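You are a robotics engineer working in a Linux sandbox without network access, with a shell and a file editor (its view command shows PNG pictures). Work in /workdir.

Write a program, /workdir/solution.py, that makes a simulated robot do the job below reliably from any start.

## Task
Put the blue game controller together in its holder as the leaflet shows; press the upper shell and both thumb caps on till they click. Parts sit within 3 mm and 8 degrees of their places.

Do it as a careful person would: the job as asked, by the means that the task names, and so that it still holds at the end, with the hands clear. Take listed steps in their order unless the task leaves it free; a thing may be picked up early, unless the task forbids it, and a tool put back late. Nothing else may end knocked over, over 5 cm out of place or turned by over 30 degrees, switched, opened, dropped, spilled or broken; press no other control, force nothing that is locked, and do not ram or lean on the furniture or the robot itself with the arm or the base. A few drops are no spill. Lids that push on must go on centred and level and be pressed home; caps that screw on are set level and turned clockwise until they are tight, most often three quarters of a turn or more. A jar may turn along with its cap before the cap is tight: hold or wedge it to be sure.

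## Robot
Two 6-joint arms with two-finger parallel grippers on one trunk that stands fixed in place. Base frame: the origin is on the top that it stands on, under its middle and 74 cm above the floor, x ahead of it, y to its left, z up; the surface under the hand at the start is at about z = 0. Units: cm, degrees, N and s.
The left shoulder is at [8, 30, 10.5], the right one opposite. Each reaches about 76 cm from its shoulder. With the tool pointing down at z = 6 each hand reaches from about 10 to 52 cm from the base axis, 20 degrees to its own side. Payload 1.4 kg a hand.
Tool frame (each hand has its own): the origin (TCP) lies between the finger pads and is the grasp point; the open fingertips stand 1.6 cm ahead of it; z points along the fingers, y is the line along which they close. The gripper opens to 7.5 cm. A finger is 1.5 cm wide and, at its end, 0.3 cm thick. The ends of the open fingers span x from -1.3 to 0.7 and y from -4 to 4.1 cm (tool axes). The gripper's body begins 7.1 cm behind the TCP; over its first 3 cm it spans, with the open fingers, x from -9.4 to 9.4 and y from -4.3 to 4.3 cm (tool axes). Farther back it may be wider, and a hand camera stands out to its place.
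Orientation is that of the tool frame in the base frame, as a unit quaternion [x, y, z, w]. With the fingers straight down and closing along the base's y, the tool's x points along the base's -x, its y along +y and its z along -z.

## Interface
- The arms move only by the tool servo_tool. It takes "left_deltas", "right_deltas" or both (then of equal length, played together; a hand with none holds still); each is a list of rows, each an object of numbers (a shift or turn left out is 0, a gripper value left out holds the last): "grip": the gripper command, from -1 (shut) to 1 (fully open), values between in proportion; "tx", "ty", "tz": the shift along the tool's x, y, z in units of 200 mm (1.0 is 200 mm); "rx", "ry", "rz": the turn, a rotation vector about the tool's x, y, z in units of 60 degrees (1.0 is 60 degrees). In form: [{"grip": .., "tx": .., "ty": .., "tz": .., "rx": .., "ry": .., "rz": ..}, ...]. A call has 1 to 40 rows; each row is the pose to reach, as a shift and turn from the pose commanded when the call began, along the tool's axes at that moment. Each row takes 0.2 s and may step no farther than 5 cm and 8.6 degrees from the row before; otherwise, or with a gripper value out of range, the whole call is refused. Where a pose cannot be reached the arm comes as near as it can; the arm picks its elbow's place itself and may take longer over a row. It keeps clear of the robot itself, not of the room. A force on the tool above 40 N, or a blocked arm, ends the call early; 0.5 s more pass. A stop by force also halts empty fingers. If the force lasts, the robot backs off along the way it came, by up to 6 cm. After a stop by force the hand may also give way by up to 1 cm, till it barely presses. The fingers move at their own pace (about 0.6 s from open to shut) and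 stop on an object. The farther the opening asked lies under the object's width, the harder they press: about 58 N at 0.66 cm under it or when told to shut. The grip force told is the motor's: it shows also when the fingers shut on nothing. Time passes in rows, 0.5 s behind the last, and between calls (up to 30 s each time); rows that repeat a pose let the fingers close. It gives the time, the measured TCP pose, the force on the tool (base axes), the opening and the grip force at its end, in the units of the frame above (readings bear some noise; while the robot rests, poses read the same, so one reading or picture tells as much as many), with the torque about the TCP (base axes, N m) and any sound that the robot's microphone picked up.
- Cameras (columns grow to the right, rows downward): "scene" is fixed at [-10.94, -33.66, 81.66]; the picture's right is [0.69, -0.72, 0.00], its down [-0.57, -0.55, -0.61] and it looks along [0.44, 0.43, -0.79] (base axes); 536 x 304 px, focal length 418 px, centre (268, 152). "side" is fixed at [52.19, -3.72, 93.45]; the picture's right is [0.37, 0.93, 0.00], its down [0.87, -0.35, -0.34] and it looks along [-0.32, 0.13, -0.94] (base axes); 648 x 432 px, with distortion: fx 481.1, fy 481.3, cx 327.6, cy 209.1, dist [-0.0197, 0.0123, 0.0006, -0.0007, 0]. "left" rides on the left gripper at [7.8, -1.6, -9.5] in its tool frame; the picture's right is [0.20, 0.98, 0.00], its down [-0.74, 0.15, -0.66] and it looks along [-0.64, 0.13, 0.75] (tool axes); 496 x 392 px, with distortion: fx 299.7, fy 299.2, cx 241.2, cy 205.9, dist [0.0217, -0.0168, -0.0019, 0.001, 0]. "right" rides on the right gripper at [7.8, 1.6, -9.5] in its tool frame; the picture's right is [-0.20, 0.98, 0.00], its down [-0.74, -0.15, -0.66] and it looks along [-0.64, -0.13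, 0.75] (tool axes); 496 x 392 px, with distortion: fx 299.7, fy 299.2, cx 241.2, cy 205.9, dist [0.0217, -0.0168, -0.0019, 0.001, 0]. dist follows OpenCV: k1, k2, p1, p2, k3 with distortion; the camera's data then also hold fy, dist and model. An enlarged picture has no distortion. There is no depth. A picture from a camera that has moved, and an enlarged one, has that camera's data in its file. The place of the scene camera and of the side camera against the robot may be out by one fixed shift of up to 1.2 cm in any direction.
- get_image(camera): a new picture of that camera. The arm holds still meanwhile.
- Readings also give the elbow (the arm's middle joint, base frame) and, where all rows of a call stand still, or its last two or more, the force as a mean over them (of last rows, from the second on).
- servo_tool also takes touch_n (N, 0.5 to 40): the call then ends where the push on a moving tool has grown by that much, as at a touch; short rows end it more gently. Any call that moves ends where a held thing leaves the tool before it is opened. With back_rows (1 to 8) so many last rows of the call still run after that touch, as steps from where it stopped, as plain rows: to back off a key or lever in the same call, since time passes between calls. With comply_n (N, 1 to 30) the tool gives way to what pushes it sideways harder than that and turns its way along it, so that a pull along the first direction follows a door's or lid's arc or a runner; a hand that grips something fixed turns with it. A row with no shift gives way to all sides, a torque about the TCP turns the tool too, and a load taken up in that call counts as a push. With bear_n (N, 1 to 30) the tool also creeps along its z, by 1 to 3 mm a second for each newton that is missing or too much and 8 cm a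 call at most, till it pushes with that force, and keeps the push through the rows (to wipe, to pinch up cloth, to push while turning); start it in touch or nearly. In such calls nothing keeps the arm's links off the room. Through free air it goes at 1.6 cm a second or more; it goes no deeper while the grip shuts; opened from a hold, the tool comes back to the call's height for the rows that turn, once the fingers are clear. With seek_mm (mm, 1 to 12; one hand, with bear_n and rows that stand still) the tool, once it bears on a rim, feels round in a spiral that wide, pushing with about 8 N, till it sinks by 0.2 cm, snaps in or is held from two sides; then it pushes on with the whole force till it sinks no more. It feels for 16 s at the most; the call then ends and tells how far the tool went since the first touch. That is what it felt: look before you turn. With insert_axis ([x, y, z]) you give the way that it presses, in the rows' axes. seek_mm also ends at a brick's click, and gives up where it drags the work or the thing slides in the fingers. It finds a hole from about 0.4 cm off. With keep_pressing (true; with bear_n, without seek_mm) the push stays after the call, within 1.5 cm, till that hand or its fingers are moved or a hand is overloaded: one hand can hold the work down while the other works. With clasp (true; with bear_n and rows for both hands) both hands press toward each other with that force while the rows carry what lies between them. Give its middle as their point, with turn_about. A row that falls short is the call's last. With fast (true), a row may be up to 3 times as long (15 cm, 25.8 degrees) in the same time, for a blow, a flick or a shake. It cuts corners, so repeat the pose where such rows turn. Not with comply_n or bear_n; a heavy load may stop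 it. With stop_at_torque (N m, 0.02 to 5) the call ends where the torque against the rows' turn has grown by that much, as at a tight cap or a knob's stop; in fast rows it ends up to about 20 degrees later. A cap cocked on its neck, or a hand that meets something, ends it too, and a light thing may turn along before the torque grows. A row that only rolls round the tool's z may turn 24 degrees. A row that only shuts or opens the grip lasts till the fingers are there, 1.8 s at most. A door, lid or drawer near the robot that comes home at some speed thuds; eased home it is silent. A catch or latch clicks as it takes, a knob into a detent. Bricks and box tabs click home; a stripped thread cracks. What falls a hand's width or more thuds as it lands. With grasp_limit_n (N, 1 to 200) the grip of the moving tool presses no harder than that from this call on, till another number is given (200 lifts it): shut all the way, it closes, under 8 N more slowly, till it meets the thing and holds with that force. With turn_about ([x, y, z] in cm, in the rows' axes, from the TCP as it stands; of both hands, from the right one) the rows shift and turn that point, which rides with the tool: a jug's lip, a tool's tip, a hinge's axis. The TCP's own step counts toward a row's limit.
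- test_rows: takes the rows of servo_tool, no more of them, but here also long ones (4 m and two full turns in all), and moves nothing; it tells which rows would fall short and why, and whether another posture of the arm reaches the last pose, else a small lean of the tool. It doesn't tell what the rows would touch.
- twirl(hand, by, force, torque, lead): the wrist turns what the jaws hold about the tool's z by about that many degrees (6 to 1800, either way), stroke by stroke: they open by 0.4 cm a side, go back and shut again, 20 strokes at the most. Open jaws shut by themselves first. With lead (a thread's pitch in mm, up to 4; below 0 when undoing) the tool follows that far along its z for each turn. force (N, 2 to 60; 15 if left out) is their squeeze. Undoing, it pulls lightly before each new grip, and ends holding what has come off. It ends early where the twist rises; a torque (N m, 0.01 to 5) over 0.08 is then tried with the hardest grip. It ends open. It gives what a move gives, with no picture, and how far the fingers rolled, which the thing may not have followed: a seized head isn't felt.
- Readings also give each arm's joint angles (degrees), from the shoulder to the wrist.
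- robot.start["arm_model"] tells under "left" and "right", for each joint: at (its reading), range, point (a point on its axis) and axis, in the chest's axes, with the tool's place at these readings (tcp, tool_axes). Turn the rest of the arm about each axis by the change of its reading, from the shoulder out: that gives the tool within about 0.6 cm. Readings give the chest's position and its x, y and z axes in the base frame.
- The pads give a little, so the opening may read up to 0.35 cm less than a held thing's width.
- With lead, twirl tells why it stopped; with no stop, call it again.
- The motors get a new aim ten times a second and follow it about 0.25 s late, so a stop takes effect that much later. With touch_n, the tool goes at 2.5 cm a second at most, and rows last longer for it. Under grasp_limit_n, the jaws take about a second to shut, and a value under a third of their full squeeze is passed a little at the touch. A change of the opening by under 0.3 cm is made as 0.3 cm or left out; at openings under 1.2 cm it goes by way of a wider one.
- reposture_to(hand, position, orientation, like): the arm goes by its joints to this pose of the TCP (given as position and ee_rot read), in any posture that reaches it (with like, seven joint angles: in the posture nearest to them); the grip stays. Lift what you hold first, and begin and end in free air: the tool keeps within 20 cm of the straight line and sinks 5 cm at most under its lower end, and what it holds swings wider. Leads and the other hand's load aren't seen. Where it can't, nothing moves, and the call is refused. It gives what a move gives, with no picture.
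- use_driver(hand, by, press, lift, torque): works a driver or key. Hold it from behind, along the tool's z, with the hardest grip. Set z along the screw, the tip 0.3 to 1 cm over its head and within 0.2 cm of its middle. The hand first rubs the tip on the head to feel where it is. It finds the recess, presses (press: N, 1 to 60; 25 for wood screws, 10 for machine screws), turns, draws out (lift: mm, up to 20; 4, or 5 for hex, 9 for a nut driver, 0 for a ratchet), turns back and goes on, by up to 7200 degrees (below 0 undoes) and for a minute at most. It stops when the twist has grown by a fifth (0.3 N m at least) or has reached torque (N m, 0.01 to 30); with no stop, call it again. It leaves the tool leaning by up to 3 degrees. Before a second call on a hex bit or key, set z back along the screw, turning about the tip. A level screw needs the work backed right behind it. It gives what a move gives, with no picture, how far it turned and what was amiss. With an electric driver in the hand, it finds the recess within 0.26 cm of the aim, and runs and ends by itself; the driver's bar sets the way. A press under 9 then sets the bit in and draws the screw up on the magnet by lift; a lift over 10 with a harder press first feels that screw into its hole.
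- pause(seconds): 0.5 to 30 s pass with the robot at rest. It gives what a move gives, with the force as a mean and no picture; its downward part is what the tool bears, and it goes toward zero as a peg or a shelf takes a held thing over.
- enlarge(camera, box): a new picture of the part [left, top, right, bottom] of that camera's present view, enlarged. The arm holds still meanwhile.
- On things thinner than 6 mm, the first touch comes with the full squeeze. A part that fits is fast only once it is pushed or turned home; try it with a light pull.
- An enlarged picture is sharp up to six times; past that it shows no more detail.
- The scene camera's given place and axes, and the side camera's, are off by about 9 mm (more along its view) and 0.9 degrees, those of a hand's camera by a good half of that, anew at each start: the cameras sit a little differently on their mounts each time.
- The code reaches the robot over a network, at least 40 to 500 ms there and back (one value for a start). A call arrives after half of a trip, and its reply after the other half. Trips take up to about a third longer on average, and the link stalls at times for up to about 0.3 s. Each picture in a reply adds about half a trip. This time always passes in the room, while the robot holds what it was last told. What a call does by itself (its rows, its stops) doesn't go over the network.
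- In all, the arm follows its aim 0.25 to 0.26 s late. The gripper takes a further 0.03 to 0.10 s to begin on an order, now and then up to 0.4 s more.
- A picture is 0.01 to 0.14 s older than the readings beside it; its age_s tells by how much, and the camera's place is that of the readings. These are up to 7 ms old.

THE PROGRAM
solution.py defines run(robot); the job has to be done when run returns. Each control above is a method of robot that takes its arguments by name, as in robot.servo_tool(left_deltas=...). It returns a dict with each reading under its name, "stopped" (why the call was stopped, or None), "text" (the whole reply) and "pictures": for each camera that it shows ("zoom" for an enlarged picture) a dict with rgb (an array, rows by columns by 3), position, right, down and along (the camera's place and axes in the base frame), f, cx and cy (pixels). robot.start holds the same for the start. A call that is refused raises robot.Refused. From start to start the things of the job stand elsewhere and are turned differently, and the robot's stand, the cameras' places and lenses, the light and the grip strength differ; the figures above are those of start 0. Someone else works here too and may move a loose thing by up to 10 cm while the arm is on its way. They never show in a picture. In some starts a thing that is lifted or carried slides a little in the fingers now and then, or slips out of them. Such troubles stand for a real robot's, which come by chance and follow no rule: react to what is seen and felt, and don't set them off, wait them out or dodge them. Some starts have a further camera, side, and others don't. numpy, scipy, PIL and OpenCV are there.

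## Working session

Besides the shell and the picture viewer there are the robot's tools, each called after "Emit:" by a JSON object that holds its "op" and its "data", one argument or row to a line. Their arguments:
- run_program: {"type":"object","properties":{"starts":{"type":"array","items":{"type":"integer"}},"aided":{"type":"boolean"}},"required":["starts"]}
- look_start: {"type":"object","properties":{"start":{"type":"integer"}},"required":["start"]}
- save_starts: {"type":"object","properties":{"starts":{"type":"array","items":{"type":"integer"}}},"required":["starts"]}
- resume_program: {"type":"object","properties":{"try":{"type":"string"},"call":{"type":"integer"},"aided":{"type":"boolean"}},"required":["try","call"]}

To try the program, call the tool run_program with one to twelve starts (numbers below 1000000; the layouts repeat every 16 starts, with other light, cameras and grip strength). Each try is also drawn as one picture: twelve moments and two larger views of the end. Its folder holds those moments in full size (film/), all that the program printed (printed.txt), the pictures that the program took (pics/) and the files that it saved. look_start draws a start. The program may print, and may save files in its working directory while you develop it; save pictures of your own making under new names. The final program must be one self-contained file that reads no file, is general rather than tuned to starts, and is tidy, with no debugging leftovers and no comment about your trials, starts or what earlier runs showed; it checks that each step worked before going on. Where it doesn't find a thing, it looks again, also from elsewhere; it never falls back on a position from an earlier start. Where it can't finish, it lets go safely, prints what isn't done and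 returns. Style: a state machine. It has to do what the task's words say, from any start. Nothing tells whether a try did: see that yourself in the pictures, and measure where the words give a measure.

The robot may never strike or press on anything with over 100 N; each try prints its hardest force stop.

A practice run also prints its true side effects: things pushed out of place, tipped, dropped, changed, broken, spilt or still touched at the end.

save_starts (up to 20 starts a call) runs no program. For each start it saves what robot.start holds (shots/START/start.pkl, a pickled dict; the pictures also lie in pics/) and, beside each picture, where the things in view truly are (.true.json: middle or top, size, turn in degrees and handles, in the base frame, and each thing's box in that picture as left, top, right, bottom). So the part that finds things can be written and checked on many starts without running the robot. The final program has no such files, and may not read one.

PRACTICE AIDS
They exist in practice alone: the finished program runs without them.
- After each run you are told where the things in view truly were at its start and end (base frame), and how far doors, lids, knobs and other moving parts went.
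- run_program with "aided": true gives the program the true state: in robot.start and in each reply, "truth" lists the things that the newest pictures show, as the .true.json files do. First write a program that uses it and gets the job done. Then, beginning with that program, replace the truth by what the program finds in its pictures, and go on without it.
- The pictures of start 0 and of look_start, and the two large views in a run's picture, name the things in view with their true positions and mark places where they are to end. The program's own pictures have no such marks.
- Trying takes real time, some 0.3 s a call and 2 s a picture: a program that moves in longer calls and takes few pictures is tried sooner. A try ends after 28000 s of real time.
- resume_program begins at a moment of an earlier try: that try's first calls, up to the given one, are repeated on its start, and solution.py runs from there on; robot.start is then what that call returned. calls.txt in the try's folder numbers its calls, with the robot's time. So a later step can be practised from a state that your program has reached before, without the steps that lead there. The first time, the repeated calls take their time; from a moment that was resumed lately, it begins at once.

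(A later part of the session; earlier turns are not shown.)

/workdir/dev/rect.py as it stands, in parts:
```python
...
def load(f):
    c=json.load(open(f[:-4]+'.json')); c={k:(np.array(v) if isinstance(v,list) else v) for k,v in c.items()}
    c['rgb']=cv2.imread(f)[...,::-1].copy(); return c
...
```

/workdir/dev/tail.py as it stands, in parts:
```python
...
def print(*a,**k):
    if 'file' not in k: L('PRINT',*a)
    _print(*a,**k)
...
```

```bash
cd /workdir; ./lgc 056_start132 225 290 170 | grep -v "head pan" | head -90
```

```text
[225 763s] #142 locate battery score 0.09 n 519 at [39.12 -3.56 -0.2 ] yaw 37.4 tilt 1.6 moved [ 0.29 -0.05 -0.2 1.54 -0.41 -0.1 ] left
[230 778s] #144 sight_holder assembly score 0.66 n 305 at [36.77 12.52 0.28] yaw -90.0 tilt 0.0 moved [ 0.05 -0.35 0.28 0.03 -0.01 -0.11] 
[231 783s] #146 locate battery score 0.27 n 444 at [49.32 -6.34 -0.09] yaw 91.2 tilt 1.6 moved [ 0.04 0.2 -0.09 1.54 0.25 1.21] right
[236 796s] #148 sight_holder assembly score 0.70 n 783 at [37.16 12.33 0.25] yaw -91.1 tilt 1.0 moved [ 0.09 -0.01 0.25 -0.17 -1. -1.21] 
[242 811s] #152 locate battery score 0.25 n 409 at [ 26.15 -52.95 0.37] yaw 89.4 tilt 4.3 moved [-0.17 0.2 0.37 -0.36 4.24 -0.62] right
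[250 835s] #156 sight_holder assembly score 0.64 n 723 at [37.3 13.35 -0.72] yaw -88.4 tilt 0.6 moved [ 0.46 0.02 -0.72 0.19 0.56 1.44] 
[251 842s] #158 locate battery score 0.22 n 440 at [35.53 31.7 0.12] yaw -3.1 tilt 1.2 moved [-0.12 -0.03 0.12 -1.02 -0.61 -3.11] left
[252 844s] #160 sight_holder assembly score 0.78 n 151 at [36.86 12.34 0.36] yaw -89.5 tilt 0.2 moved [-0.12 -0.24 0.36 -0.13 -0.21 0.37] 
[253 849s] #162 locate battery score 0.18 n 158 at [ 26.11 -18.41 0.03] yaw 168.4 tilt 0.1 moved [-0.06 -0.11 0.03 0.08 -0.07 3.45] scene
[254 856s] #163 locate battery score 0.35 n 220 at [35.75 32.29 -0.37] yaw 176.5 tilt 0.9 moved [ 0.2 0.32 -0.37 -0.94 -0.01 3.98] scene
[255 860s] #164 locate battery score 0.24 n 259 at [49.29 -2.15 -0.05] yaw 89.8 tilt 0.3 moved [-0.02 -0.02 -0.05 -0.09 0.26 -0.16] scene
[256 863s] #165 sight_holder assembly score 0.73 n 288 at [37.04 12.4 0.27] yaw -89.8 tilt 0.3 moved [ 0.05 -0.18 0.27 -0.23 -0.14 0.12] 
[257 867s] #167 locate battery score 0.17 n 211 at [-6.58 41.97 -0.27] yaw 139.5 tilt 2.2 moved [-0.14 0.2 -0.27 -2.06 -0.84 -3.04] side
[258 870s] #168 locate battery score 0.26 n 336 at [34.98 31.69 0.38] yaw -1.9 tilt 1.5 moved [ 0.16 -0.31 0.38 -1.09 1.01 -1.89] side
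[259 877s] #169 locate battery score 0.33 n 422 at [49.04 -6.13 -0.84] yaw 90.0 tilt 0.4 moved [-0.11 0.41 -0.84 0.43 0.05 0.03] side
[260 880s] #170 locate battery score 0.19 n 296 at [54.49 33.95 -0.04] yaw 90.9 tilt 0.1 moved [ 0.14 -0.29 -0.04 0.11 0.01 0.88] side
[260 880s] == plan battery (t 0)
[260 881s] move left board cost 1.1 (90, 2.4, [0.0, -0.8]) open 4.0 tool yaw -93 tilt 0 from [36.68 31.56 0. ] tilt 0 spot (array([17.5, 0. ]), -150, 0) 
[260 881s] == approach battery (t 0)
[263 892s] #171 locate board score 0.68 n 595 at [36.68 31.08 2.35] yaw 176.1 tilt 1.1 moved [-0.33 1.22 1.62 15.94 -1.54 1.94] left
[264 895s] move left board cost -1.4 (90, 2.4, [0.0, -0.8]) open 4.0 tool yaw -94 tilt 1 from [36.67 31.32 2.35] tilt 1 spot (array([17.5, 0. ]), 180, 0) AT
[265 896s] == come_down battery (t 0)
[267 898s] #173 come_down board score 0.69 n 768 at [36.64 31.17 2.34] yaw 176.0 tilt 1.0 moved [-0.03 -0.14 -0.01 0.11 -0.05 -0.11] 
[269 900s] #174 come_down board score 0.67 n 753 at [36.67 31.25 2.35] yaw 176.1 tilt 1.1 moved [ 0.03 0.07 0.01 -0.02 0.11 0.12] 
[271 902s] #175 come_down board score 0.62 n 714 at [36.75 31.19 2.33] yaw 176.2 tilt 0.9 moved [ 0.08 -0.06 -0.02 -0.15 -0.31 0.05] 
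[275 904s] == grasp battery (t 500)
[277 907s] #176 fit_held board score 0.62 n 667 at [36.77 31.3 2.34] yaw 176.1 tilt 0.8 moved [ 0.03 0.11 0.01 0.17 0.06 -0.13] 
[278 908s] == set_aside battery (t 504)
[282 913s] #178 fit_held board score 0.67 n 655 at [17.46 0. 5.51] yaw -180.0 tilt 0.1 moved [-0. 0. 0. 0.17 0. -0.02] 
[283 914s] STOP stopped in row 2 (left hand): the force on the tool passed its limit at 40 N (the readings are from after the stop); the commanded pose is now the measure
[283 914s] SAYS ['stopped in row 2 (left hand): the force on the tool passed its limit at 40 N (the readings are from after the stop); the commanded pose is now the measu
[283 914s] PRINT battery: stopped in row 2 (left hand): the force on the tool passed its limit at 40 N (the readings are from after the stop); the commanded pose is now t
[283 914s] == recover battery (t 511)
[285 916s] == set_aside battery (t 514)
[289 919s] #180 fit_held board score 0.65 n 666 at [17.45 0.12 5.59] yaw -179.9 tilt 1.2 moved [-0.01 -0.01 -0.01 -0.75 0.82 0.1 ] 
```

```bash
cd /workdir; ./lgc 056_start132 290 330 190 | grep -v "head pan" | head -40; sed -n 275,292p runs/056_start132/calls.txt | cut -c1-220; cat src/g_parts.py
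```

```text
[296 926s] == plan battery (t 526)
[296 926s] == search battery (t 526)
[299 933s] #182 locate battery score 0.28 n 376 at [17.33 -1.57 -0.88] yaw 90.5 tilt 0.5 moved [ 0.1 -0.48 -0.88 -0.49 0.07 0.51] left
[300 941s] #183 locate battery score 0.14 n 272 at [39.55 -4.73 -0.15] yaw 152.2 tilt 0.8 moved [ 0.25 -0.11 -0.15 0.53 0.62 2.19] left
[303 953s] #185 sight_holder assembly score 0.67 n 464 at [39.51 12.56 1.13] yaw -89.8 tilt 0.8 moved [-1.45 0.41 1.13 -0.71 -0.26 3.11] 
[304 958s] #187 locate battery score 0.21 n 467 at [11.35 0.74 -0.02] yaw 2.0 tilt 1.2 moved [-0.11 0.11 -0.02 0.78 -0.89 1.95] left
[305 965s] #188 locate battery score 0.23 n 440 at [14.91 -0.4 -0.42] yaw 2.5 tilt 1.9 moved [ 0.16 -0.33 -0.42 1.88 -0.39 -4.97] left
[309 980s] #191 locate battery score 0.24 n 482 at [12.62 0.37 -0.61] yaw -179.1 tilt 3.2 moved [-0.12 0.2 -0.61 -2.3 2.17 8.4 ] left
[310 985s] #192 locate battery score 0.32 n 43 at [34.08 7.02 -0.01] yaw 43.9 tilt 0.0 moved [-0.19 -0.19 -0.01 -0. 0. -1.12] left
[311 998s] #194 sight_holder assembly score 0.44 n 151 at [36.84 12.45 0.18] yaw -90.6 tilt 0.3 moved [-0.15 -0.13 0.18 -0.19 -0.25 -0.75] 
[312 1007s] #196 locate battery score 0.16 n 218 at [12.1 39.53 -0.03] yaw 39.2 tilt 0.1 moved [-0.08 0.06 -0.03 0.06 0.11 1.72] scene
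[313 1010s] #197 locate battery score 0.27 n 300 at [16.64 1.11 -0.83] yaw 1.2 tilt 2.1 moved [ 0.09 0.35 -0.83 -2.05 -0.4 1.22] scene
[314 1013s] #198 locate battery score 0.12 n 220 at [ 26.98 -17.84 0.08] yaw 128.4 tilt 0.1 moved [-0.01 -0.04 0.08 -0.05 0.04 0.86] scene
[315 1020s] #199 locate battery score 0.88 n 208 at [35.39 31.84 -0.64] yaw 101.9 tilt 0.3 moved [ 0.31 0.57 -0.64 -0.14 0.24 4.36] scene
[315 1020s] == plan battery (t 0)
[315 1020s] move left battery cost 0.1 (90, 4.8, [0.0, 0.0]) open 6.4 tool yaw 12 tilt 0 from [35.39 31.84 0. ] tilt 0 spot None 
[315 1020s] == approach battery (t 0)
[318 1027s] #200 locate battery score 0.84 n 387 at [34.16 29.41 0.09] yaw 99.9 tilt 0.8 moved [-0.05 -0.17 0.09 -0.3 0.77 -5.14] left
[319 1029s] move left battery cost -2.4 (90, 4.8, [0.0, 0.0]) open 6.4 tool yaw 10 tilt 0 from [34.26 29.44 0. ] tilt 0 spot None AT
[320 1030s] == come_down battery (t 0)
[322 1031s] #202 come_down battery score 0.73 n 601 at [34.29 29.39 -0. ] yaw -80.2 tilt 0.3 moved [ 0.04 -0.05 -0. -0.22 -0.18 -0.05] 
[324 1034s] #203 come_down battery score 0.71 n 596 at [34.3 29.47 -0.05] yaw -80.3 tilt 0.3 moved [ 0.03 0.05 -0.05 0.04 0.34 -0.08] 
[326 1036s] #204 come_down battery score 0.68 n 594 at [34.31 29.52 0.01] yaw -80.0 tilt 0.1 moved [-0.01 0.06 0.01 -0.04 0.05 0.25] 
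[330 1039s] == grasp battery (t 586)
275 500.2 s servo_tool
276 502.0 s servo_tool
277 502.3 s enlarge
278 504.0 s servo_tool
279 507.3 s servo_tool
280 508.3 s servo_tool
281 508.5 s get_image
282 509.0 s enlarge
283 510.8 s servo_tool
284 511.9 s servo_tool
285 513.5 s servo_tool
286 514.5 s servo_tool
287 515.5 s servo_tool
288 515.8 s get_image
289 516.3 s enlarge
290 517.8 s servo_tool
291 518.8 s servo_tool
292 519.8 s servo_tool
# ---------------------------------------------------------------- the parts and how they are held

class Hold:
    """A way to hold a part: the tool's yaw against it, the width between the pads, the height of
    the fingertips above its underside and the middle of the pinch.  For a part that has tipped
    over these refer to a `frame` other than its own."""

    def __init__(self, yaw, width, tip, middle=(0.0, 0.0), frame=np.eye(4)):
        self.yaw, self.width, self.tip, self.middle, self.frame = yaw, width, tip, middle, frame
        self.pinch = apply(frame, (*middle, tip + 0.4))

    def tool(self, lean=0.0, cant=0.0):
        """The tool's pose in the part's frame.  A lean points the fingers away from the hand
        camera, a cant tips them sideways."""
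        tool = DOWN @ pose(rotation=turn((0, -lean, 0)))
        corners = apply(tool, [(0.7, 0, FINGER_TIP), (-0.44, 0, FINGER_TIP)])
        ahead = corners[:, 0].mean() + 0.1 - 0.011 * lean
        return (self.frame @ flat(*self.middle, self.tip, self.yaw) @ pose(rotation=turn((cant, 0, 0)))
                @ pose((-ahead, 0, -corners[:, 2].min())) @ tool)

    def squared(self, T):
        """What the pads make of a part's pose in the tool's frame when they shut on it."""
        across = (T @ self.tool())[:3, 1]
        pinch = apply(T, self.pinch)
        return pose(pinch * (1, 0, 1), turn(np.degrees(np.cross(across, (0, 1, 0))))) @ pose(-pinch) @ T


class Part:
    """A part of the controller.

    It looks the same after a turn by `period`, and `tilts` are the angles at which it may lie
    after a fall.  From above it shows as a patch of `tint` whose area lies within `areas`.
    `seat` is its place in the holder's frame, `entry` the height above that at which it may first
    touch, `home` the height under which it is in, and `guides` names what it is lined up with.
    `holds` serve to seat it, `spare_holds` only to move it about the table, and each list of
    `presses` to press it at one point till it clicks.  `pose` is where it lies, if known.
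    """

    def __init__(self, name, mesh, period, tilts, tint, areas, seat, entry, guides, holds, spare_holds=(),
                 home=0.18, presses=(), soft=False, close_up=None):
        self.name, self.mesh, self.period, self.tint, self.areas = name, mesh, period, tint, areas
        self.seat, self.entry, self.home, self.guides = seat, entry, home, guides
        self.holds, self.spare_holds, self.presses = holds, list(spare_holds), presses
        self.size = np.ptp(mesh.points, axis=0)
        self.middle = (mesh.points.min(0) + mesh.points.max(0)) / 2
        self.outline = np.vstack([mesh.points[mesh.lines].mean(1), mesh.points])
        self.round, self.broad, self.soft = period < 90, self.size[0] * self.size[1] > 12, soft
        self.depth_doubt = (0.7 if soft else 0.45) / self.size[0]
        self.focus, self.field = close_up or (self.middle, min(norm(self.size) + 2, 13))
        yaws = [0.0] if self.round else np.arange(0, period, 7.5)
        self.upright = [self.resting(turn((0, 0, yaw))) for yaw in yaws]
        self.tipped = [self.resting(turn((0, 0, yaw)) @ turn((tilt, 0, 0)) @ turn((0, 0, spin)))
                       for tilt in tilts for yaw in (yaws if tilt == 180 else np.arange(0, 360, 10))
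                       for spin in ((0, 45) if period == 90 and tilt != 180 else (0,))]
        self.pose, self.fallen, self.shifted = None, False, False
        self.failed_grasps, self.false_places = [], []
        self.setbacks = self.moves = self.approaches = self.pressings = 0

    def resting(self, rotation):
        """The pose at which the part, so turned, lies on the table with its middle over the origin."""
        T = pose(rotation=rotation) @ pose(-self.middle)
        return raised(T, -apply(T, self.mesh.points)[:, 2].min())

    def turned(self, T):
        """All the poses at which the part looks as it does at T."""
        return [T @ flat(yaw=yaw) for yaw in np.arange(0, 360, self.period)]

    def resembles(self, other):
        return other.tint == self.tint and norm(other.size - self.size) < 0.1

    def tipped_holds(self, T, endwise=False):
        """Holds on the part as it lies tipped at T.  They pinch it where it is widest along an axis about
        which it can be turned upright, or `endwise` by its top and its underside."""
        middle, points, holds = apply(T, self.middle), apply(T, self.outline), []
        if endwise:
            yaws = np.degrees(np.arctan2(T[1, 2], T[0, 2])) + np.array([90, 270]) if abs(tilt_of(T) - 90) < 15 else []
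        elif tilt_of(T) < 155:
            yaws = np.degrees(np.arctan2(T[1, 2], T[0, 2])) + np.array([0, 180])
        else:
            yaws = np.degrees(np.arctan2(T[1, 0], T[0, 0])) + np.arange(0, 360, 30 if self.round else 90)
        for yaw in yaws:
            frame = flat(*middle[:2], points[:, 2].min(), yaw)
            local = apply(inv(frame), points)
            width = np.ptp(local[:, 1])
            widest = local[np.abs(local[:, 1]) > width / 2 - 0.12]
            x, _, z = (widest.min(0) + widest.max(0)) / 2
            if width < FULL_OPENING - 1:
                holds.append(Hold(0, width, max(z - 0.5, 0.2), (x, 0), inv(T) @ frame))
        return holds

    def misgiving(self, tool):
        """The extra cost of a tool pose that is like some at which the part couldn't be taken."""
        return sum(12 * np.exp(-norm(T[:3, 3] - tool[:3, 3]) ** 2 / 8 - (angle_between(T, tool) / 25) ** 2)
                   for T in self.failed_grasps)

    def shown_by(self, fit):
        """Whether a fit is good enough.  It has to be better if it is the first to show the part so
        tipped, or if the part was sought there in vain."""
        middle = apply(fit.pose, self.middle)
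        misses = sum(norm(middle[:2] - place[:2]) < 2.5 for place in self.false_places)
        known = (self.pose is not None and norm((apply(self.pose, self.middle) - middle)[:2]) < 1.5
                 and self.pose[:3, 2] @ fit.pose[:3, 2] > 0.93)
        return fit.likeness > min(0.44 + (not known) * (0.1 * (tilt_of(fit.pose) > 30) + 0.06 * misses), 0.62)


def shell_with(parts):
    """The lower shell and some parts in it, as one part's mesh."""
    placed = [(LOWER_SHELL, np.eye(4))] + [(part.mesh, part.seat) for part in parts]
    return joined([(mesh, raised(T, -PLATE_TOP)) for mesh, T in placed])


def controller_parts():
    """The parts in the order of the leaflet."""
    def all_round(width, tip):
        return [Hold(yaw, width, tip) for yaw in (90, 60, 120, 30, 150)]

    def motor(name, mesh, x):
        return Part(name, mesh, 15, (90, 180), "warm", (0.7, 16), flat(x, -2.36, FLOOR), 0.62, shell,
                    all_round(1.98, 1.1))

    def cap(name, x):
        return Part(name, cap_shape, 15, (40, 68, 90, 180), "dark", (1.2, 16), board @ flat(x, 0.04, 1.29), 0.8,
                    ("board", "upper shell"), all_round(2.0, 0.75), home=0.4, presses=[all_round(0, 1.7)], soft=True)

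    shell, board, cap_shape = ("lower shell",), flat(0, 1.83, POST_TOP), cap_mesh()
    parts = [
        motor("red motor", motor_mesh((150, 45, 35), 0.84), -5.92),
        motor("yellow motor", motor_mesh((160, 130, 20), 0.595), 5.92),
        Part("battery", battery_mesh(), 180, (90, 180), "light", (4, 36), flat(0, 1.8, FLOOR), 0.35, shell,
             [Hold(90, 4.8, 0.55), Hold(0, 3.02, 0.55), Hold(180, 3.02, 0.55)], home=0.25),
        Part("board", board_mesh(), 360, (), "green", (8, 90), board, 0.6, shell,
             [Hold(yaw, 2.4, 0.2, (0, -0.8)) for yaw in (90, 270)],
             [Hold(yaw, 1.58, 0.4, (x, 0)) for yaw in range(0, 360, 90) for x in (5, -5)]
             + [Hold(yaw, 0.42, 1.4, (x, 0)) for yaw in range(15, 360, 30) for x in (5, -5)]),
        Part("key row", key_row_mesh(), 180, (90,), "warm", (1.5, 18), board @ flat(0, 1.448, 0.255), 0.33, ("board",),
             [Hold(90, 4.39, 0.9), Hold(0, 0.84, 0.75), Hold(180, 0.84, 0.75)],
             [Hold(0, 0.84, 0.7, (x, 0)) for x in (1.15, -1.15)]),
        Part("cross key", cross_key_mesh(), 90, (98, 180), "light", (1.5, 16), board @ flat(0, -0.8, 0.255), 0.33,
             ("board",), [Hold(90, 2.2, 0.85)], [Hold(45, 2.12, 0.7)]),
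        Part("upper shell", upper_shell_mesh(), 360, (), "blue", (35, 190), flat(0, 0, RIM), 0.6, None,
             [Hold(yaw, 5.59, 0.7, (0, 1.83)) for yaw in (0, 180)],
             [Hold(yaw + 9 * side, 3.85, 0.7, (5.9 * side, -2.2)) for yaw in (90, 270) for side in (1, -1)],
             home=0.25, close_up=((0, 2.0, 1.6), 6.0),
             presses=[[Hold(yaw, 5.4, 1.95, (0, y)) for yaw in (90, 270)] for y in (0.6, 1.6, -0.2)]),
        cap("left thumb cap", -5.0),
        cap("right thumb cap", 5.0),
    ]
    return [Part("lower shell", shell_with(parts), 360, (), "blue", (35, 190), flat(z=PLATE_TOP), 0.85, ("plate",),
                 [Hold(0, 5.59, 0.3, (-2.1, 1.83)), Hold(180, 5.59, 0.3, (2.1, 1.83))], home=0.25)] + parts
```

```bash
cd /workdir; cat dev/tail.py; cat /tmp/res.py; cat dev/ck.py; ls runs/056_start132 runs/056_start132/ck | head -60
```

```text
# ======== dev tail: logging, checkpoints
import pickle, time, os, glob, sys
np.set_printoptions(precision=2,suppress=True,linewidth=200)
NAMES={'lower shell':'lower controller shell','red motor':'red rumble motor','yellow motor':'yellow rumble motor','battery':'battery pack','board':'controller board','key row':'orange key row','cross key':'cross key','upper shell':'upper controller shell','left thumb cap':'thumb cap','right thumb cap':'thumb cap'}
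class D: fmax=0; clock=0; n=0; calls=0; t0=time.time(); job=None; state=''; fits=[]; log=open('log.txt','w'); truth={}; stop=None; cpu=0
def L(*a): print(f'[{D.calls} {time.time()-D.t0:.0f}s]',*a,file=D.log,flush=True)
_print=print
def print(*a,**k):
    if 'file' not in k: L('PRINT',*a)
    _print(*a,**k)
def vpack(v): return dict(jpg=cv2.imencode('.png',np.clip(v.rgb,0,255).astype('u1'))[1],f=v.f,centre=v.centre,pose=v.pose.copy())
def shot(tag,views,placed):
    ims=[]
    for v in views:
        im=np.clip(255*(np.maximum(v.rgb,0)/255)**0.8,0,255).astype('u1')[...,::-1].copy()
        for k,(mesh,T) in enumerate(placed[:1]):
            e=Edges(v,mesh,T,list(placed[1:]),spacing=4)
            if len(e):
                e.search(3); g,b=e.match(T,1.2)
                for p,bb in zip(e.pixels,b): im[int(round(p[1])),int(round(p[0]))]=(0,255,0) if bb>0.4 else (0,0,255)
        ims.append(cv2.resize(im,(496,392)))
    D.n+=1; os.makedirs('f',exist_ok=True); name='f/%03d_%s'%(D.n,tag.replace(' ','_')); cv2.imwrite(name+'.jpg',np.hstack(ims)); return name
def mname(mesh):
    for p in D.job.bench.parts:
        if p.mesh is mesh: return p.name
    return 'assembly'
_close_fit=close_fit
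def close_fit(views,mesh,guess,slack,others=(),*a,**k):
    f=_close_fit(views,mesh,guess,slack,others,*a,**k); f.args=(views,mesh,guess,slack,others)
    if sys._getframe(1).f_code.co_name not in ('<genexpr>','<listcomp>','locate','best_fit'): note(f,sys._getframe(1).f_code.co_name)
    return f
def note(f,who,extra=''):
    views,mesh,guess,slack,others=f.args
    name=shot(f'{who}_{mname(mesh)}_{f.score:.2f}',views,[(mesh,f.pose),*others])
    pickle.dump(dict(views=[vpack(v) for v in views],mesh=vars(mesh),guess=guess,slack=slack,others=[(vars(m),T) for m,T in others],pose=f.pose),open(name+'.pkl','wb'))
    L(f'   #{D.n} {who} {mname(mesh)} score {f.score:.2f} n {f.count} at',f.pose[:3,3],f'yaw {yaw_of(f.pose):.1f} tilt {tilt_of(f.pose):.1f} moved',step_between(guess,f.pose),extra)
_locate=Bench.locate
def locate(s,*a,**k):
    f=_locate(s,*a,**k); note(f,'locate',a[0].name); return f
Bench.locate=locate
_leaf=Bench.find_leaflet
def leaf(s,hand):
    _leaf(s,hand); L('  leaflet',None if s.leaflet is None else step_between(np.eye(4),inv(s.holder)@s.leaflet))
Bench.find_leaflet=leaf
_choose=Job.choose_move
def choose(s,part):
    _choose(s,part); m=s.move; t=m.source@m.grasp
    L('  move',m.hand.name,m.part.name,f'cost {m.cost:.1f}',(m.hold.yaw,round(m.hold.width,2),np.round(m.hold.middle,1).tolist()),'open %.1f'%m.opening,'tool yaw %.0f tilt %.0f'%(yaw_of(t@inv(DOWN)),180-tilt_of(t)),'from',m.source[:3,3],'tilt %.0f'%tilt_of(m.source),'spot',None if m.spot is None else (m.spot[:2,3],round(yaw_of(m.spot)),round(tilt_of(m.spot))),'' if m.pull is None else m.pull,'AT' if m.at_hand() else '')
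Job.choose_move=choose
_measure=Job.measure
def measure(s,*a,**k):
    m=_measure(s,*a,**k); L('  miss',m,'F',s.hand.force,'grip',step_between(np.eye(4),s.move.grasp@s.grip),'err',s.hand.error); return m
Job.measure=measure
_reck=reckoned
def reckoned(seen,eye,expected,*a):
    T=_reck(seen,eye,expected,*a)
    if sys._getframe(1).f_code.co_name!='fit_held': L('  reckoned off',seen+T[:3,3]-expected,'shift',T[:3,3])
    return T
def post(s):
    b=s.bench; ims=[]
    for c in b.cameras+[s.hand]: ims.append(cv2.resize(c.look().rgb[...,::-1].astype('u1'),(600,392)))
    for c in b.cameras+[s.hand]: ims.append(cv2.resize(c.look(s.hand.pose[:3,3]-(0,0,2),16).rgb[...,::-1].astype('u1'),(600,392)))
    k=len(ims)//2; cv2.imwrite('post.jpg',np.vstack([np.hstack(ims[:k]),np.hstack(ims[k:])]))
    if s.part and NAMES[s.part.name] in D.truth: t=D.truth[NAMES[s.part.name]]; L('  truth',t['name'],t['centre'],t['yaw'],t['tilt'],t['foot_top_z'],'hand',s.hand.pose[:3,3],s.hand.opening)
    return True
_top=TopView.__init__
def top(s,view,shown):
    _top(s,view,shown); im=np.clip(view.sample(view.project(CELLS)[0]),0,255).astype('u1')[...,::-1]*shown[...,None]; c=np.zeros_like(im); c[shown&s.bare]=(60,90,60)
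    for t,col in dict(warm=(0,140,255),blue=(255,80,0),green=(0,255,0),light=(255,255,255),dark=(255,0,255)).items(): c[shown&s.tints[t]]=col
    D.n+=1; os.makedirs('f',exist_ok=True); cv2.imwrite('f/%03d_top.png'%D.n,np.hstack([im[::-1,::-1],c[::-1,::-1]])); pickle.dump(dict(view=vpack(view),shown=shown),open('f/%03d_top.pkl'%D.n,'wb'))
TopView.__init__=top
class Spy:
    def __init__(s,r): s.r=r; s.start=r.start; s.Refused=r.Refused
    def __getattr__(s,n):
        def call(**k):
            t=time.time(); out=getattr(s.r,n)(**k); D.calls+=1; D.cpu+=time.time()-t
            for t in sorted(out.get('truth',[]) or [],key=lambda t:t['centre'][2]): D.truth[t['name']]=t
            D.fmax=max(D.fmax,out.get('left_ft_force',[0,0,0])[2]); D.clock=out.get('clock',0)
            if out.get('stopped'): L('  STOP',out['stopped'])
            x=[p for p in out['text'].split('\n') if not p.startswith(('clock','left_','right_','chest','left joints','right joints','stops so far'))]
            x=[p for p in x if p.strip() and not p.startswith('(')] if n=='servo_tool' else [p for p in x if 'sound' in p or 'click' in p]
            if x: L('  SAYS',x)
            return out
        return call
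def save(job,name):
    b=job.bench; m=job.move; H=lambda h:dict(error=h.error,doubt=h.doubt,mount=h.mount,home=h.home,aim=h.aim,calibrated=h.calibrated)
    d=dict(state=name,calls=D.calls,holder=b.holder,built=set(b.built),free=b.free,taken=b.taken,poses=[p.pose for p in b.parts],parts=[{k:getattr(p,k) for k in ('fallen','shifted','failed_grasps','false_places','setbacks','moves','approaches','pressings')} for p in b.parts],clicks=job.link.clicks,
           left=H(b.left),right=H(b.right),hand=job.hand.name,part=job.part and job.part.name,start=D.start,cams={c.name:c.lens.pose for c in b.cameras},
           job={k:v for k,v in vars(job).items() if k not in ('bench','hand','part','move','find_holder','link','cover','looks')},leaflet=b.leaflet,cover=job.cover and job.cover.name,
           move=m and dict(part=m.part.name,hand=m.hand.name,hold=vars(m.hold),rest={k:v for k,v in vars(m).items() if k not in ('part','hand','hold')}))
    os.makedirs('ck',exist_ok=True); pickle.dump({k:v for k,v in d.items() if k!='start'},open('ck/%04d.pkl'%D.calls,'wb'))
def restore(job,d,reply):
    b=job.bench; P={p.name:p for p in b.parts}
    b.leaflet=d.get('leaflet')
    if d['holder'] is not None: b.put_holder(d['holder'])
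    b.built=set(d['built'])-{'plate'}; b.shell.mesh=shell_with(b.contents())
    b.free,b.taken=(np.pad(g,((CELLS.shape[0]-g.shape[0],0),(0,0))) for g in (d['free'],d['taken']))
    for p,T in zip(b.parts[::-1],d['poses'][::-1]): p.pose=T
    for p,x in zip(b.parts[::-1],d.get('parts',[])[::-1]): vars(p).update(x)
    for c in b.cameras: c.lens.pose=d['cams'][c.name]
    for n in ('left','right'):
        h=getattr(b,n)
        if reply is not None: h.note(reply); h.aim=h.read
        vars(h).update(d[n])
    job.cover=P.get(d.get('cover'))
    if b.holder is not None: b.put_holder(b.holder)
    job.hand=getattr(b,d['hand']); job.part=P.get(d['part']); vars(job).update(d['job'])
    if d['move']:
        m=d['move']; job.move=Move.__new__(Move); vars(job.move).update(m['rest']); job.move.part=P[m['part']]; job.move.hand=getattr(b,m['hand'])
        job.move.hold=Hold(*[m['hold'][k] for k in ('yaw','width','tip','middle','frame') if k in m['hold']])
    D.calls=d['calls']; job.link.clicks=d.get('clicks',0)
def wrap_state(name):
    f=getattr(Job,name)
    def g(s):
        L('==',name,s.part.name if s.part else '',f'(t {D.clock:.0f})'); save(s,name)
        if D.stop and D.stop(s,name): return None
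        D.fmax=0
        try: r=f(s)
        finally:
            if name=='press': L('  bore',D.fmax)
        if name=='survey':
            for p in s.bench.parts: L('  found',p.name,None if p.pose is None else (p.pose[:3,3],round(yaw_of(p.pose))))
        if name in ('inspect','approach') and NAMES[s.part.name] in D.truth: t=D.truth[NAMES[s.part.name]]; L('  truth',t['centre'],t['yaw'],t['tilt'],t['foot_top_z'])
        return r
    g.__name__=name; setattr(Job,name,g)
for _n,_f in list(vars(Job).items()):
    if callable(_f) and getattr(_f,'__code__',None) and _f.__code__.co_argcount==1 and _n in STATES if 'STATES' in globals() else _n in ('find_holder','take_bearings','survey','next_part','search','plan','approach','grasp','set_aside','carry','insert','press','release','inspect','recover','give_up','finish','review','come_down','rake'): wrap_state(_n)
RESUME=None
def run(robot):
    spy=Spy(robot); D.start=None
    if robot.start['clock']>0:
        global RESUME
        if isinstance(RESUME,list): RESUME=min(RESUME,key=lambda r:abs(float(open(r[0]+'/calls.txt').readlines()[r[1]-1].split()[1])-robot.start['clock']))
        reply=robot.start; spy.start=pickle.load(open(RESUME[0]+'/start.pkl','rb')); pickle.dump(spy.start,open('start.pkl','wb'))
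        D.job=job=Job(spy); d=pickle.load(open(RESUME[0]+'/ck/%04d.pkl'%RESUME[1],'rb')); restore(job,d,reply)
        first=getattr(job,RESUME[2] if len(RESUME)>2 else d['state']); job.find_holder=lambda:first
    else:
        pickle.dump(dict(robot.start),open('start.pkl','wb')); D.job=job=Job(spy)
    job.run(); L('END')
R_='/workdir/runs/052_start'
RESUME=[(R_+'122',555,'review'),(R_+'126',471,'approach')]
def _stop(s,n):
    return s.part.setbacks>12
D.stop=_stop
exec(open('/workdir/dev/load.py').read())
_src=open('/workdir/dev/tail.py').read()
exec(_src[_src.index('def restore'):_src.index('def wrap_state')])
class D: calls=0
def from_ck(run,calls):
    class R: start=pickle.load(open(f'/workdir/runs/{run}/start.pkl','rb'))
    job=Job(R); d=pickle.load(open(f'/workdir/runs/{run}/ck/%04d.pkl'%calls,'rb')); restore(job,d,None); return job
runs/056_start132:
calls.txt
ck
f
film
film.png
log.txt
pics
printed.txt
solution.py
start.pkl

runs/056_start132/ck:
0000.pkl
0007.pkl
0012.pkl
0057.pkl
0062.pkl
0070.pkl
0073.pkl
0077.pkl
0091.pkl
0095.pkl
0098.pkl
0103.pkl
0113.pkl
0116.pkl
0126.pkl
0131.pkl
0140.pkl
0143.pkl
0147.pkl
0164.pkl
0168.pkl
0171.pkl
0260.pkl
0265.pkl
0275.pkl
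0278.pkl
0283.pkl
0285.pkl
0296.pkl
0315.pkl
0320.pkl
0330.pkl
0333.pkl
0337.pkl
0351.pkl
0355.pkl
0358.pkl
0363.pkl
0372.pkl
0375.pkl
0379.pkl
0396.pkl
0400.pkl
0403.pkl
0408.pkl
0417.pkl
0420.pkl
```

```bash
cd /workdir; python3 - <<'E'
import pickle,numpy as np
np.set_printoptions(precision=2,suppress=True,linewidth=200)
for c in (12,57,62,70,77,91,113,126,143,164,171,260,265,275,278,283,285,296,315,320,330,337,351):
    d=pickle.load(open('runs/056_start132/ck/%04d.pkl'%c,'rb'))
    print(c,d['state'],d['part'],'err',d['left']['error'],'doubt',d['left']['doubt'],'aim',d['left']['aim'][:3,3])
E
./lgc 056_start132 171 260 150 | grep -E "sight_holder|==" | head -30; grep -n "locate board" runs/056_start132/log.txt | head
```

```text
12 survey lower shell err [ 0.    0.    0.21 -3.89 -1.61  3.71] doubt [0.08 0.48 0.52] aim [35.49 10.45 13.  ]
57 approach red motor err [-0.69 -1.03 -0.21 -4.42 -1.1   3.46] doubt [0.4 1.2 1.2] aim [23.54 20.43 12.21]
62 come_down red motor err [-0.14 -0.25 -0.03 -4.38 -1.1   3.46] doubt [0.14 0.3  0.3 ] aim [39.54 41.39  7.51]
70 grasp red motor err [-0.14 -0.25  0.04 -4.15 -1.24  3.45] doubt [0.08 0.3  0.3 ] aim [39.   39.34  2.86]
77 insert red motor err [-0.23 -0.06 -0.02 -3.92 -1.88  3.68] doubt [0.08 0.3  0.3 ] aim [34.85 18.63  8.41]
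91 release red motor err [-0.25  0.15 -0.01 -3.85 -1.91  3.9 ] doubt [0.08 0.3  0.3 ] aim [34.75 18.26  3.43]
113 grasp yellow motor err [ 0.05  0.23 -0.57 -3.62 -2.36  3.75] doubt [0.08 0.3  0.3 ] aim [21.29 39.57  3.52]
126 approach yellow motor err [ 0.05  0.23 -0.57 -3.62 -2.36  3.75] doubt [0.23 0.77 0.77] aim [30.55 36.21  7.8 ]
143 carry yellow motor err [ 0.41  0.19  0.08 -4.08 -1.83  3.78] doubt [0.12 0.44 0.44] aim [29.41 37.09  8.28]
164 release yellow motor err [-0.4  -0.   -0.1  -3.72 -1.62  3.74] doubt [0.08 0.3  0.3 ] aim [34.89  6.39  3.47]
171 search battery err [-0.33 -0.14 -0.16 -3.7  -1.69  3.81] doubt [0.08 0.3  0.3 ] aim [35.05  6.53  7.4 ]
260 approach battery err [ 0.22  0.72  1.21 -4.54 -2.    2.52] doubt [0.15 0.77 0.69] aim [21.9  18.62 19.33]
265 come_down battery err [ 0.18  0.95  1.21 -4.54 -2.    2.52] doubt [0.4 1.2 1.2] aim [36.41 31.64  6.09]
275 grasp battery err [ 0.18  0.95  1.21 -4.54 -2.    2.52] doubt [0.4 1.2 1.2] aim [36.51 31.06  3.11]
278 set_aside battery err [ 0.18  0.95  1.21 -4.54 -2.    2.52] doubt [0.4 1.2 1.2] aim [36.54 31.07  6.35]
283 recover battery err [ 0.18  0.95  1.21 -4.54 -2.    2.52] doubt [0.4 1.2 1.2] aim [16.39  0.56  2.51]
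285 set_aside battery err [ 0.18  0.95  1.21 -4.54 -2.    2.52] doubt [0.4 1.2 1.2] aim [16.38  0.59  6.27]
296 search battery err [ 0.18  0.95  1.21 -4.54 -2.    2.52] doubt [0.4 1.2 1.2] aim [16.87  0.52  6.08]
315 approach battery err [-0.5  -1.39  0.21 -4.55 -1.24  2.44] doubt [0.4 1.2 1.2] aim [24.76 -5.14 11.79]
320 come_down battery err [-0.5  -1.39  0.15 -4.37 -2.05  2.41] doubt [0.08 1.2  0.87] aim [35.8  33.27  7.09]
330 grasp battery err [-0.5  -1.39  0.19 -4.14 -2.27  2.39] doubt [0.08 0.62 0.4 ] aim [34.82 30.92  2.16]
337 insert battery err [-0.    0.37  0.09 -4.08 -1.93  3.8 ] doubt [0.08 0.3  0.34] aim [39.79 13.64  7.59]
351 release battery err [-0.11  0.19  0.16 -3.93 -1.97  3.69] doubt [0.08 0.3  0.3 ] aim [38.8  12.34  2.64]
[171 499s] == next_part yellow motor (t 0)
[171 499s] == plan battery (t 0)
[171 499s] == search battery (t 0)
[173 506s] #95 sight_holder assembly score 0.64 n 1318 at [36.99 12.6 -0.02] yaw -89.8 tilt 0.2 moved [ 0. 0.02 -0.02 0.07 -0.16 0.03] 
[177 528s] #99 sight_holder assembly score 0.63 n 524 at [36.51 12.85 -1.23] yaw -88.4 tilt 0.6 moved [ 0.61 -0.1 -1.23 0.58 0.1 1.43] 
[182 560s] #104 sight_holder assembly score 0.69 n 1003 at [37.96 12.23 1.75] yaw -91.1 tilt 0.2 moved [0.12 0.58 1.75 0.13 0.09 1.78] 
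[184 576s] #108 sight_holder assembly score 0.57 n 161 at [35.68 10.76 0.62] yaw -89.7 tilt 0.3 moved [-0.33 -0.34 0.62 0.09 -0.24 0.16] 
[190 614s] #115 sight_holder assembly score 0.60 n 276 at [36.08 12.38 0.75] yaw -90.2 tilt 0.5 moved [ 0.09 -0.39 0.75 0.51 -0.11 -0.29] 
[196 645s] #120 sight_holder assembly score 0.69 n 269 at [36.8 13.28 -1.19] yaw -89.1 tilt 0.9 moved [ 0.81 0.23 -1.19 -0.93 -0.15 0.76] 
[200 664s] #124 sight_holder assembly score 0.68 n 374 at [36.59 12.43 -0. ] yaw -89.9 tilt 1.5 moved [ 0.12 0.11 -0. 0.69 1.35 -0.01] 
[219 736s] #136 sight_holder assembly score 0.68 n 355 at [36.13 11.79 -1.21] yaw -89.8 tilt 0.3 moved [ 0.51 -0.08 -1.21 0.21 -0.2 0.06] 
[230 778s] #144 sight_holder assembly score 0.66 n 305 at [36.77 12.52 0.28] yaw -90.0 tilt 0.0 moved [ 0.05 -0.35 0.28 0.03 -0.01 -0.11] 
[236 796s] #148 sight_holder assembly score 0.70 n 783 at [37.16 12.33 0.25] yaw -91.1 tilt 1.0 moved [ 0.09 -0.01 0.25 -0.17 -1. -1.21] 
[250 835s] #156 sight_holder assembly score 0.64 n 723 at [37.3 13.35 -0.72] yaw -88.4 tilt 0.6 moved [ 0.46 0.02 -0.72 0.19 0.56 1.44] 
[252 844s] #160 sight_holder assembly score 0.78 n 151 at [36.86 12.34 0.36] yaw -89.5 tilt 0.2 moved [-0.12 -0.24 0.36 -0.13 -0.21 0.37] 
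[256 863s] #165 sight_holder assembly score 0.73 n 288 at [37.04 12.4 0.27] yaw -89.8 tilt 0.3 moved [ 0.05 -0.18 0.27 -0.23 -0.14 0.12] 
[260 880s] == plan battery (t 0)
[260 881s] == approach battery (t 0)
7:[14 49s]    #5 locate board score 0.68 n 516 at [36.68 31.56  0.44] yaw 176.9 tilt 1.4 moved [-1.05 -0.35  0.44  1.08 -0.81 -3.15] left
176:[263 892s]    #171 locate board score 0.68 n 595 at [36.68 31.08  2.35] yaw 176.1 tilt 1.1 moved [-0.33  1.22  1.62 15.94 -1.54  1.94] left
244:[361 1102s]    #219 locate board score 0.68 n 562 at [16.45  0.09  0.57] yaw -178.7 tilt 0.6 moved [-0.02  0.33  0.57 -0.38  0.42  1.32] left
```

```bash
cd /workdir; python3 - <<'E'
import pickle,numpy as np,glob
np.set_printoptions(precision=2,suppress=True,linewidth=200)
rows=[]
for run in sorted(glob.glob('runs/0[45][268]_start*')):
    cks=[pickle.load(open(f,'rb')) for f in sorted(glob.glob(run+'/ck/*.pkl'))]
    last={}
    for a,b in zip(cks,cks[1:]):
        if a['state']=='release': last['left']=a['left']['error'].copy()
        if a['state']=='survey': last['left']=a['left']['error'].copy()
        if a['state']=='approach' and b['state']=='come_down':
            h=a['move']['hand']
            g=next((c for c in cks if c['calls']>b['calls'] and c['state']=='grasp'),None)
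            if g is None or h!='left' or 'left' not in last: continue
            rows.append((run[5:],a['calls'],a['move']['part'],a[h]['error'],g[h]['error'],last['left'],g[h]['doubt']))
A=np.array([r[3] for r in rows]);G=np.array([r[4] for r in rows]);H=np.array([r[5] for r in rows]);Db=np.array([r[6] for r in rows])
print(len(rows))
print('grasp err z pct',np.percentile(G[:,2],[0,1,5,25,50,75,95,99,100]))
print('approach err z pct',np.percentile(A[:,2],[0,1,5,25,50,75,95,99,100]))
ok=Db[:,0]<0.2
ch=np.abs(A-H).max(1)>1e-6
print('changed since holder',ch.sum())
for name,m in (('all',ok),('changed',ok&ch)):
    print(name,m.sum(),'rms G-A',np.sqrt(((G-A)[m]**2).mean(0)),'rms G-H',np.sqrt(((G-H)[m]**2).mean(0)),'max',np.abs((G-A)[m]).max(0),np.abs((G-H)[m]).max(0))
for r in rows:
    if r[6][0]>=0.2 and r[2] in('board','upper shell','battery') or abs(r[4][2])>0.9: print(r[:3],r[3][:3],r[4][:3],r[5][:3],r[6])
E
```

```text
419
grasp err z pct [-1.14 -0.78 -0.46 -0.1   0.06  0.18  0.44  1.23  1.57]
approach err z pct [-0.86 -0.72 -0.28 -0.01  0.07  0.14  0.4   0.9   1.23]
changed since holder 419
all 405 rms G-A [0.25 0.3  0.32 0.5  0.44 0.08] rms G-H [0.3  0.35 0.3  0.56 0.53 0.26] max [0.88 1.19 1.44 2.54 1.48 1.38] [1.17 1.48 1.46 1.94 1.86 1.96]
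changed 405 rms G-A [0.25 0.3  0.32 0.5  0.44 0.08] rms G-H [0.3  0.35 0.3  0.56 0.53 0.26] max [0.88 1.19 1.44 2.54 1.48 1.38] [1.17 1.48 1.46 1.94 1.86 1.96]
('048_start100', 255, 'board') [-0.92  0.32 -0.73] [-0.59  0.75 -1.14] [-0.24 -0.09 -0.19] [0.08 0.52 0.42]
('048_start101', 225, 'board') [-0.39 -0.02  0.13] [-0.37 -0.08  0.  ] [-0.44 -0.    0.19] [0.33 1.12 1.12]
('052_start114', 184, 'board') [-0.48 -0.21 -0.22] [0.01 0.01 0.26] [-0.51 -0.15 -0.18] [0.4 1.2 1.2]
('052_start116', 275, 'board') [0.42 0.77 1.23] [0.3  0.84 1.23] [-0.38 -0.19 -0.13] [0.4 1.2 1.2]
('052_start117', 246, 'board') [-0.41  0.06  0.09] [-0.36 -0.14  0.07] [-0.42  0.07  0.17] [0.33 1.12 1.12]
('052_start122', 448, 'left thumb cap') [0.05 0.24 0.14] [-0.13 -0.03  1.57] [-0.19 -0.06  0.11] [0.08 0.3  0.3 ]
('052_start122', 488, 'left thumb cap') [0.05 0.07 0.13] [ 0.19 -0.12  1.51] [-0.19 -0.06  0.11] [0.08 0.3  0.3 ]
('052_start122', 523, 'left thumb cap') [0.03 0.05 0.14] [ 0.31 -0.13  1.47] [-0.19 -0.06  0.11] [0.08 0.3  0.3 ]
('052_start122', 665, 'left thumb cap') [0.06 0.12 0.11] [ 0.39 -0.13  1.23] [-0.17  0.1   0.08] [0.08 0.3  0.3 ]
('052_start122', 776, 'left thumb cap') [0.05 0.1  0.12] [ 0.47 -0.04  1.51] [-0.19 -0.03  0.09] [0.08 0.3  0.3 ]
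('052_start122', 895, 'left thumb cap') [0.03 0.11 0.11] [ 0.67 -0.15  1.23] [-0.19 -0.09  0.1 ] [0.08 0.3  0.3 ]
('056_start130', 187, 'board') [-0.61 -0.08 -0.16] [0.03 0.09 0.33] [-0.59 -0.03 -0.14] [0.4 1.2 1.2]
('056_start132', 260, 'board') [0.22 0.72 1.21] [0.18 0.95 1.21] [-0.4 -0.  -0.1] [0.4 1.2 1.2]
('056_start133', 225, 'board') [-0.4   0.18  0.1 ] [-0.3   0.1   0.03] [-0.45  0.17  0.18] [0.34 1.14 1.14]
```

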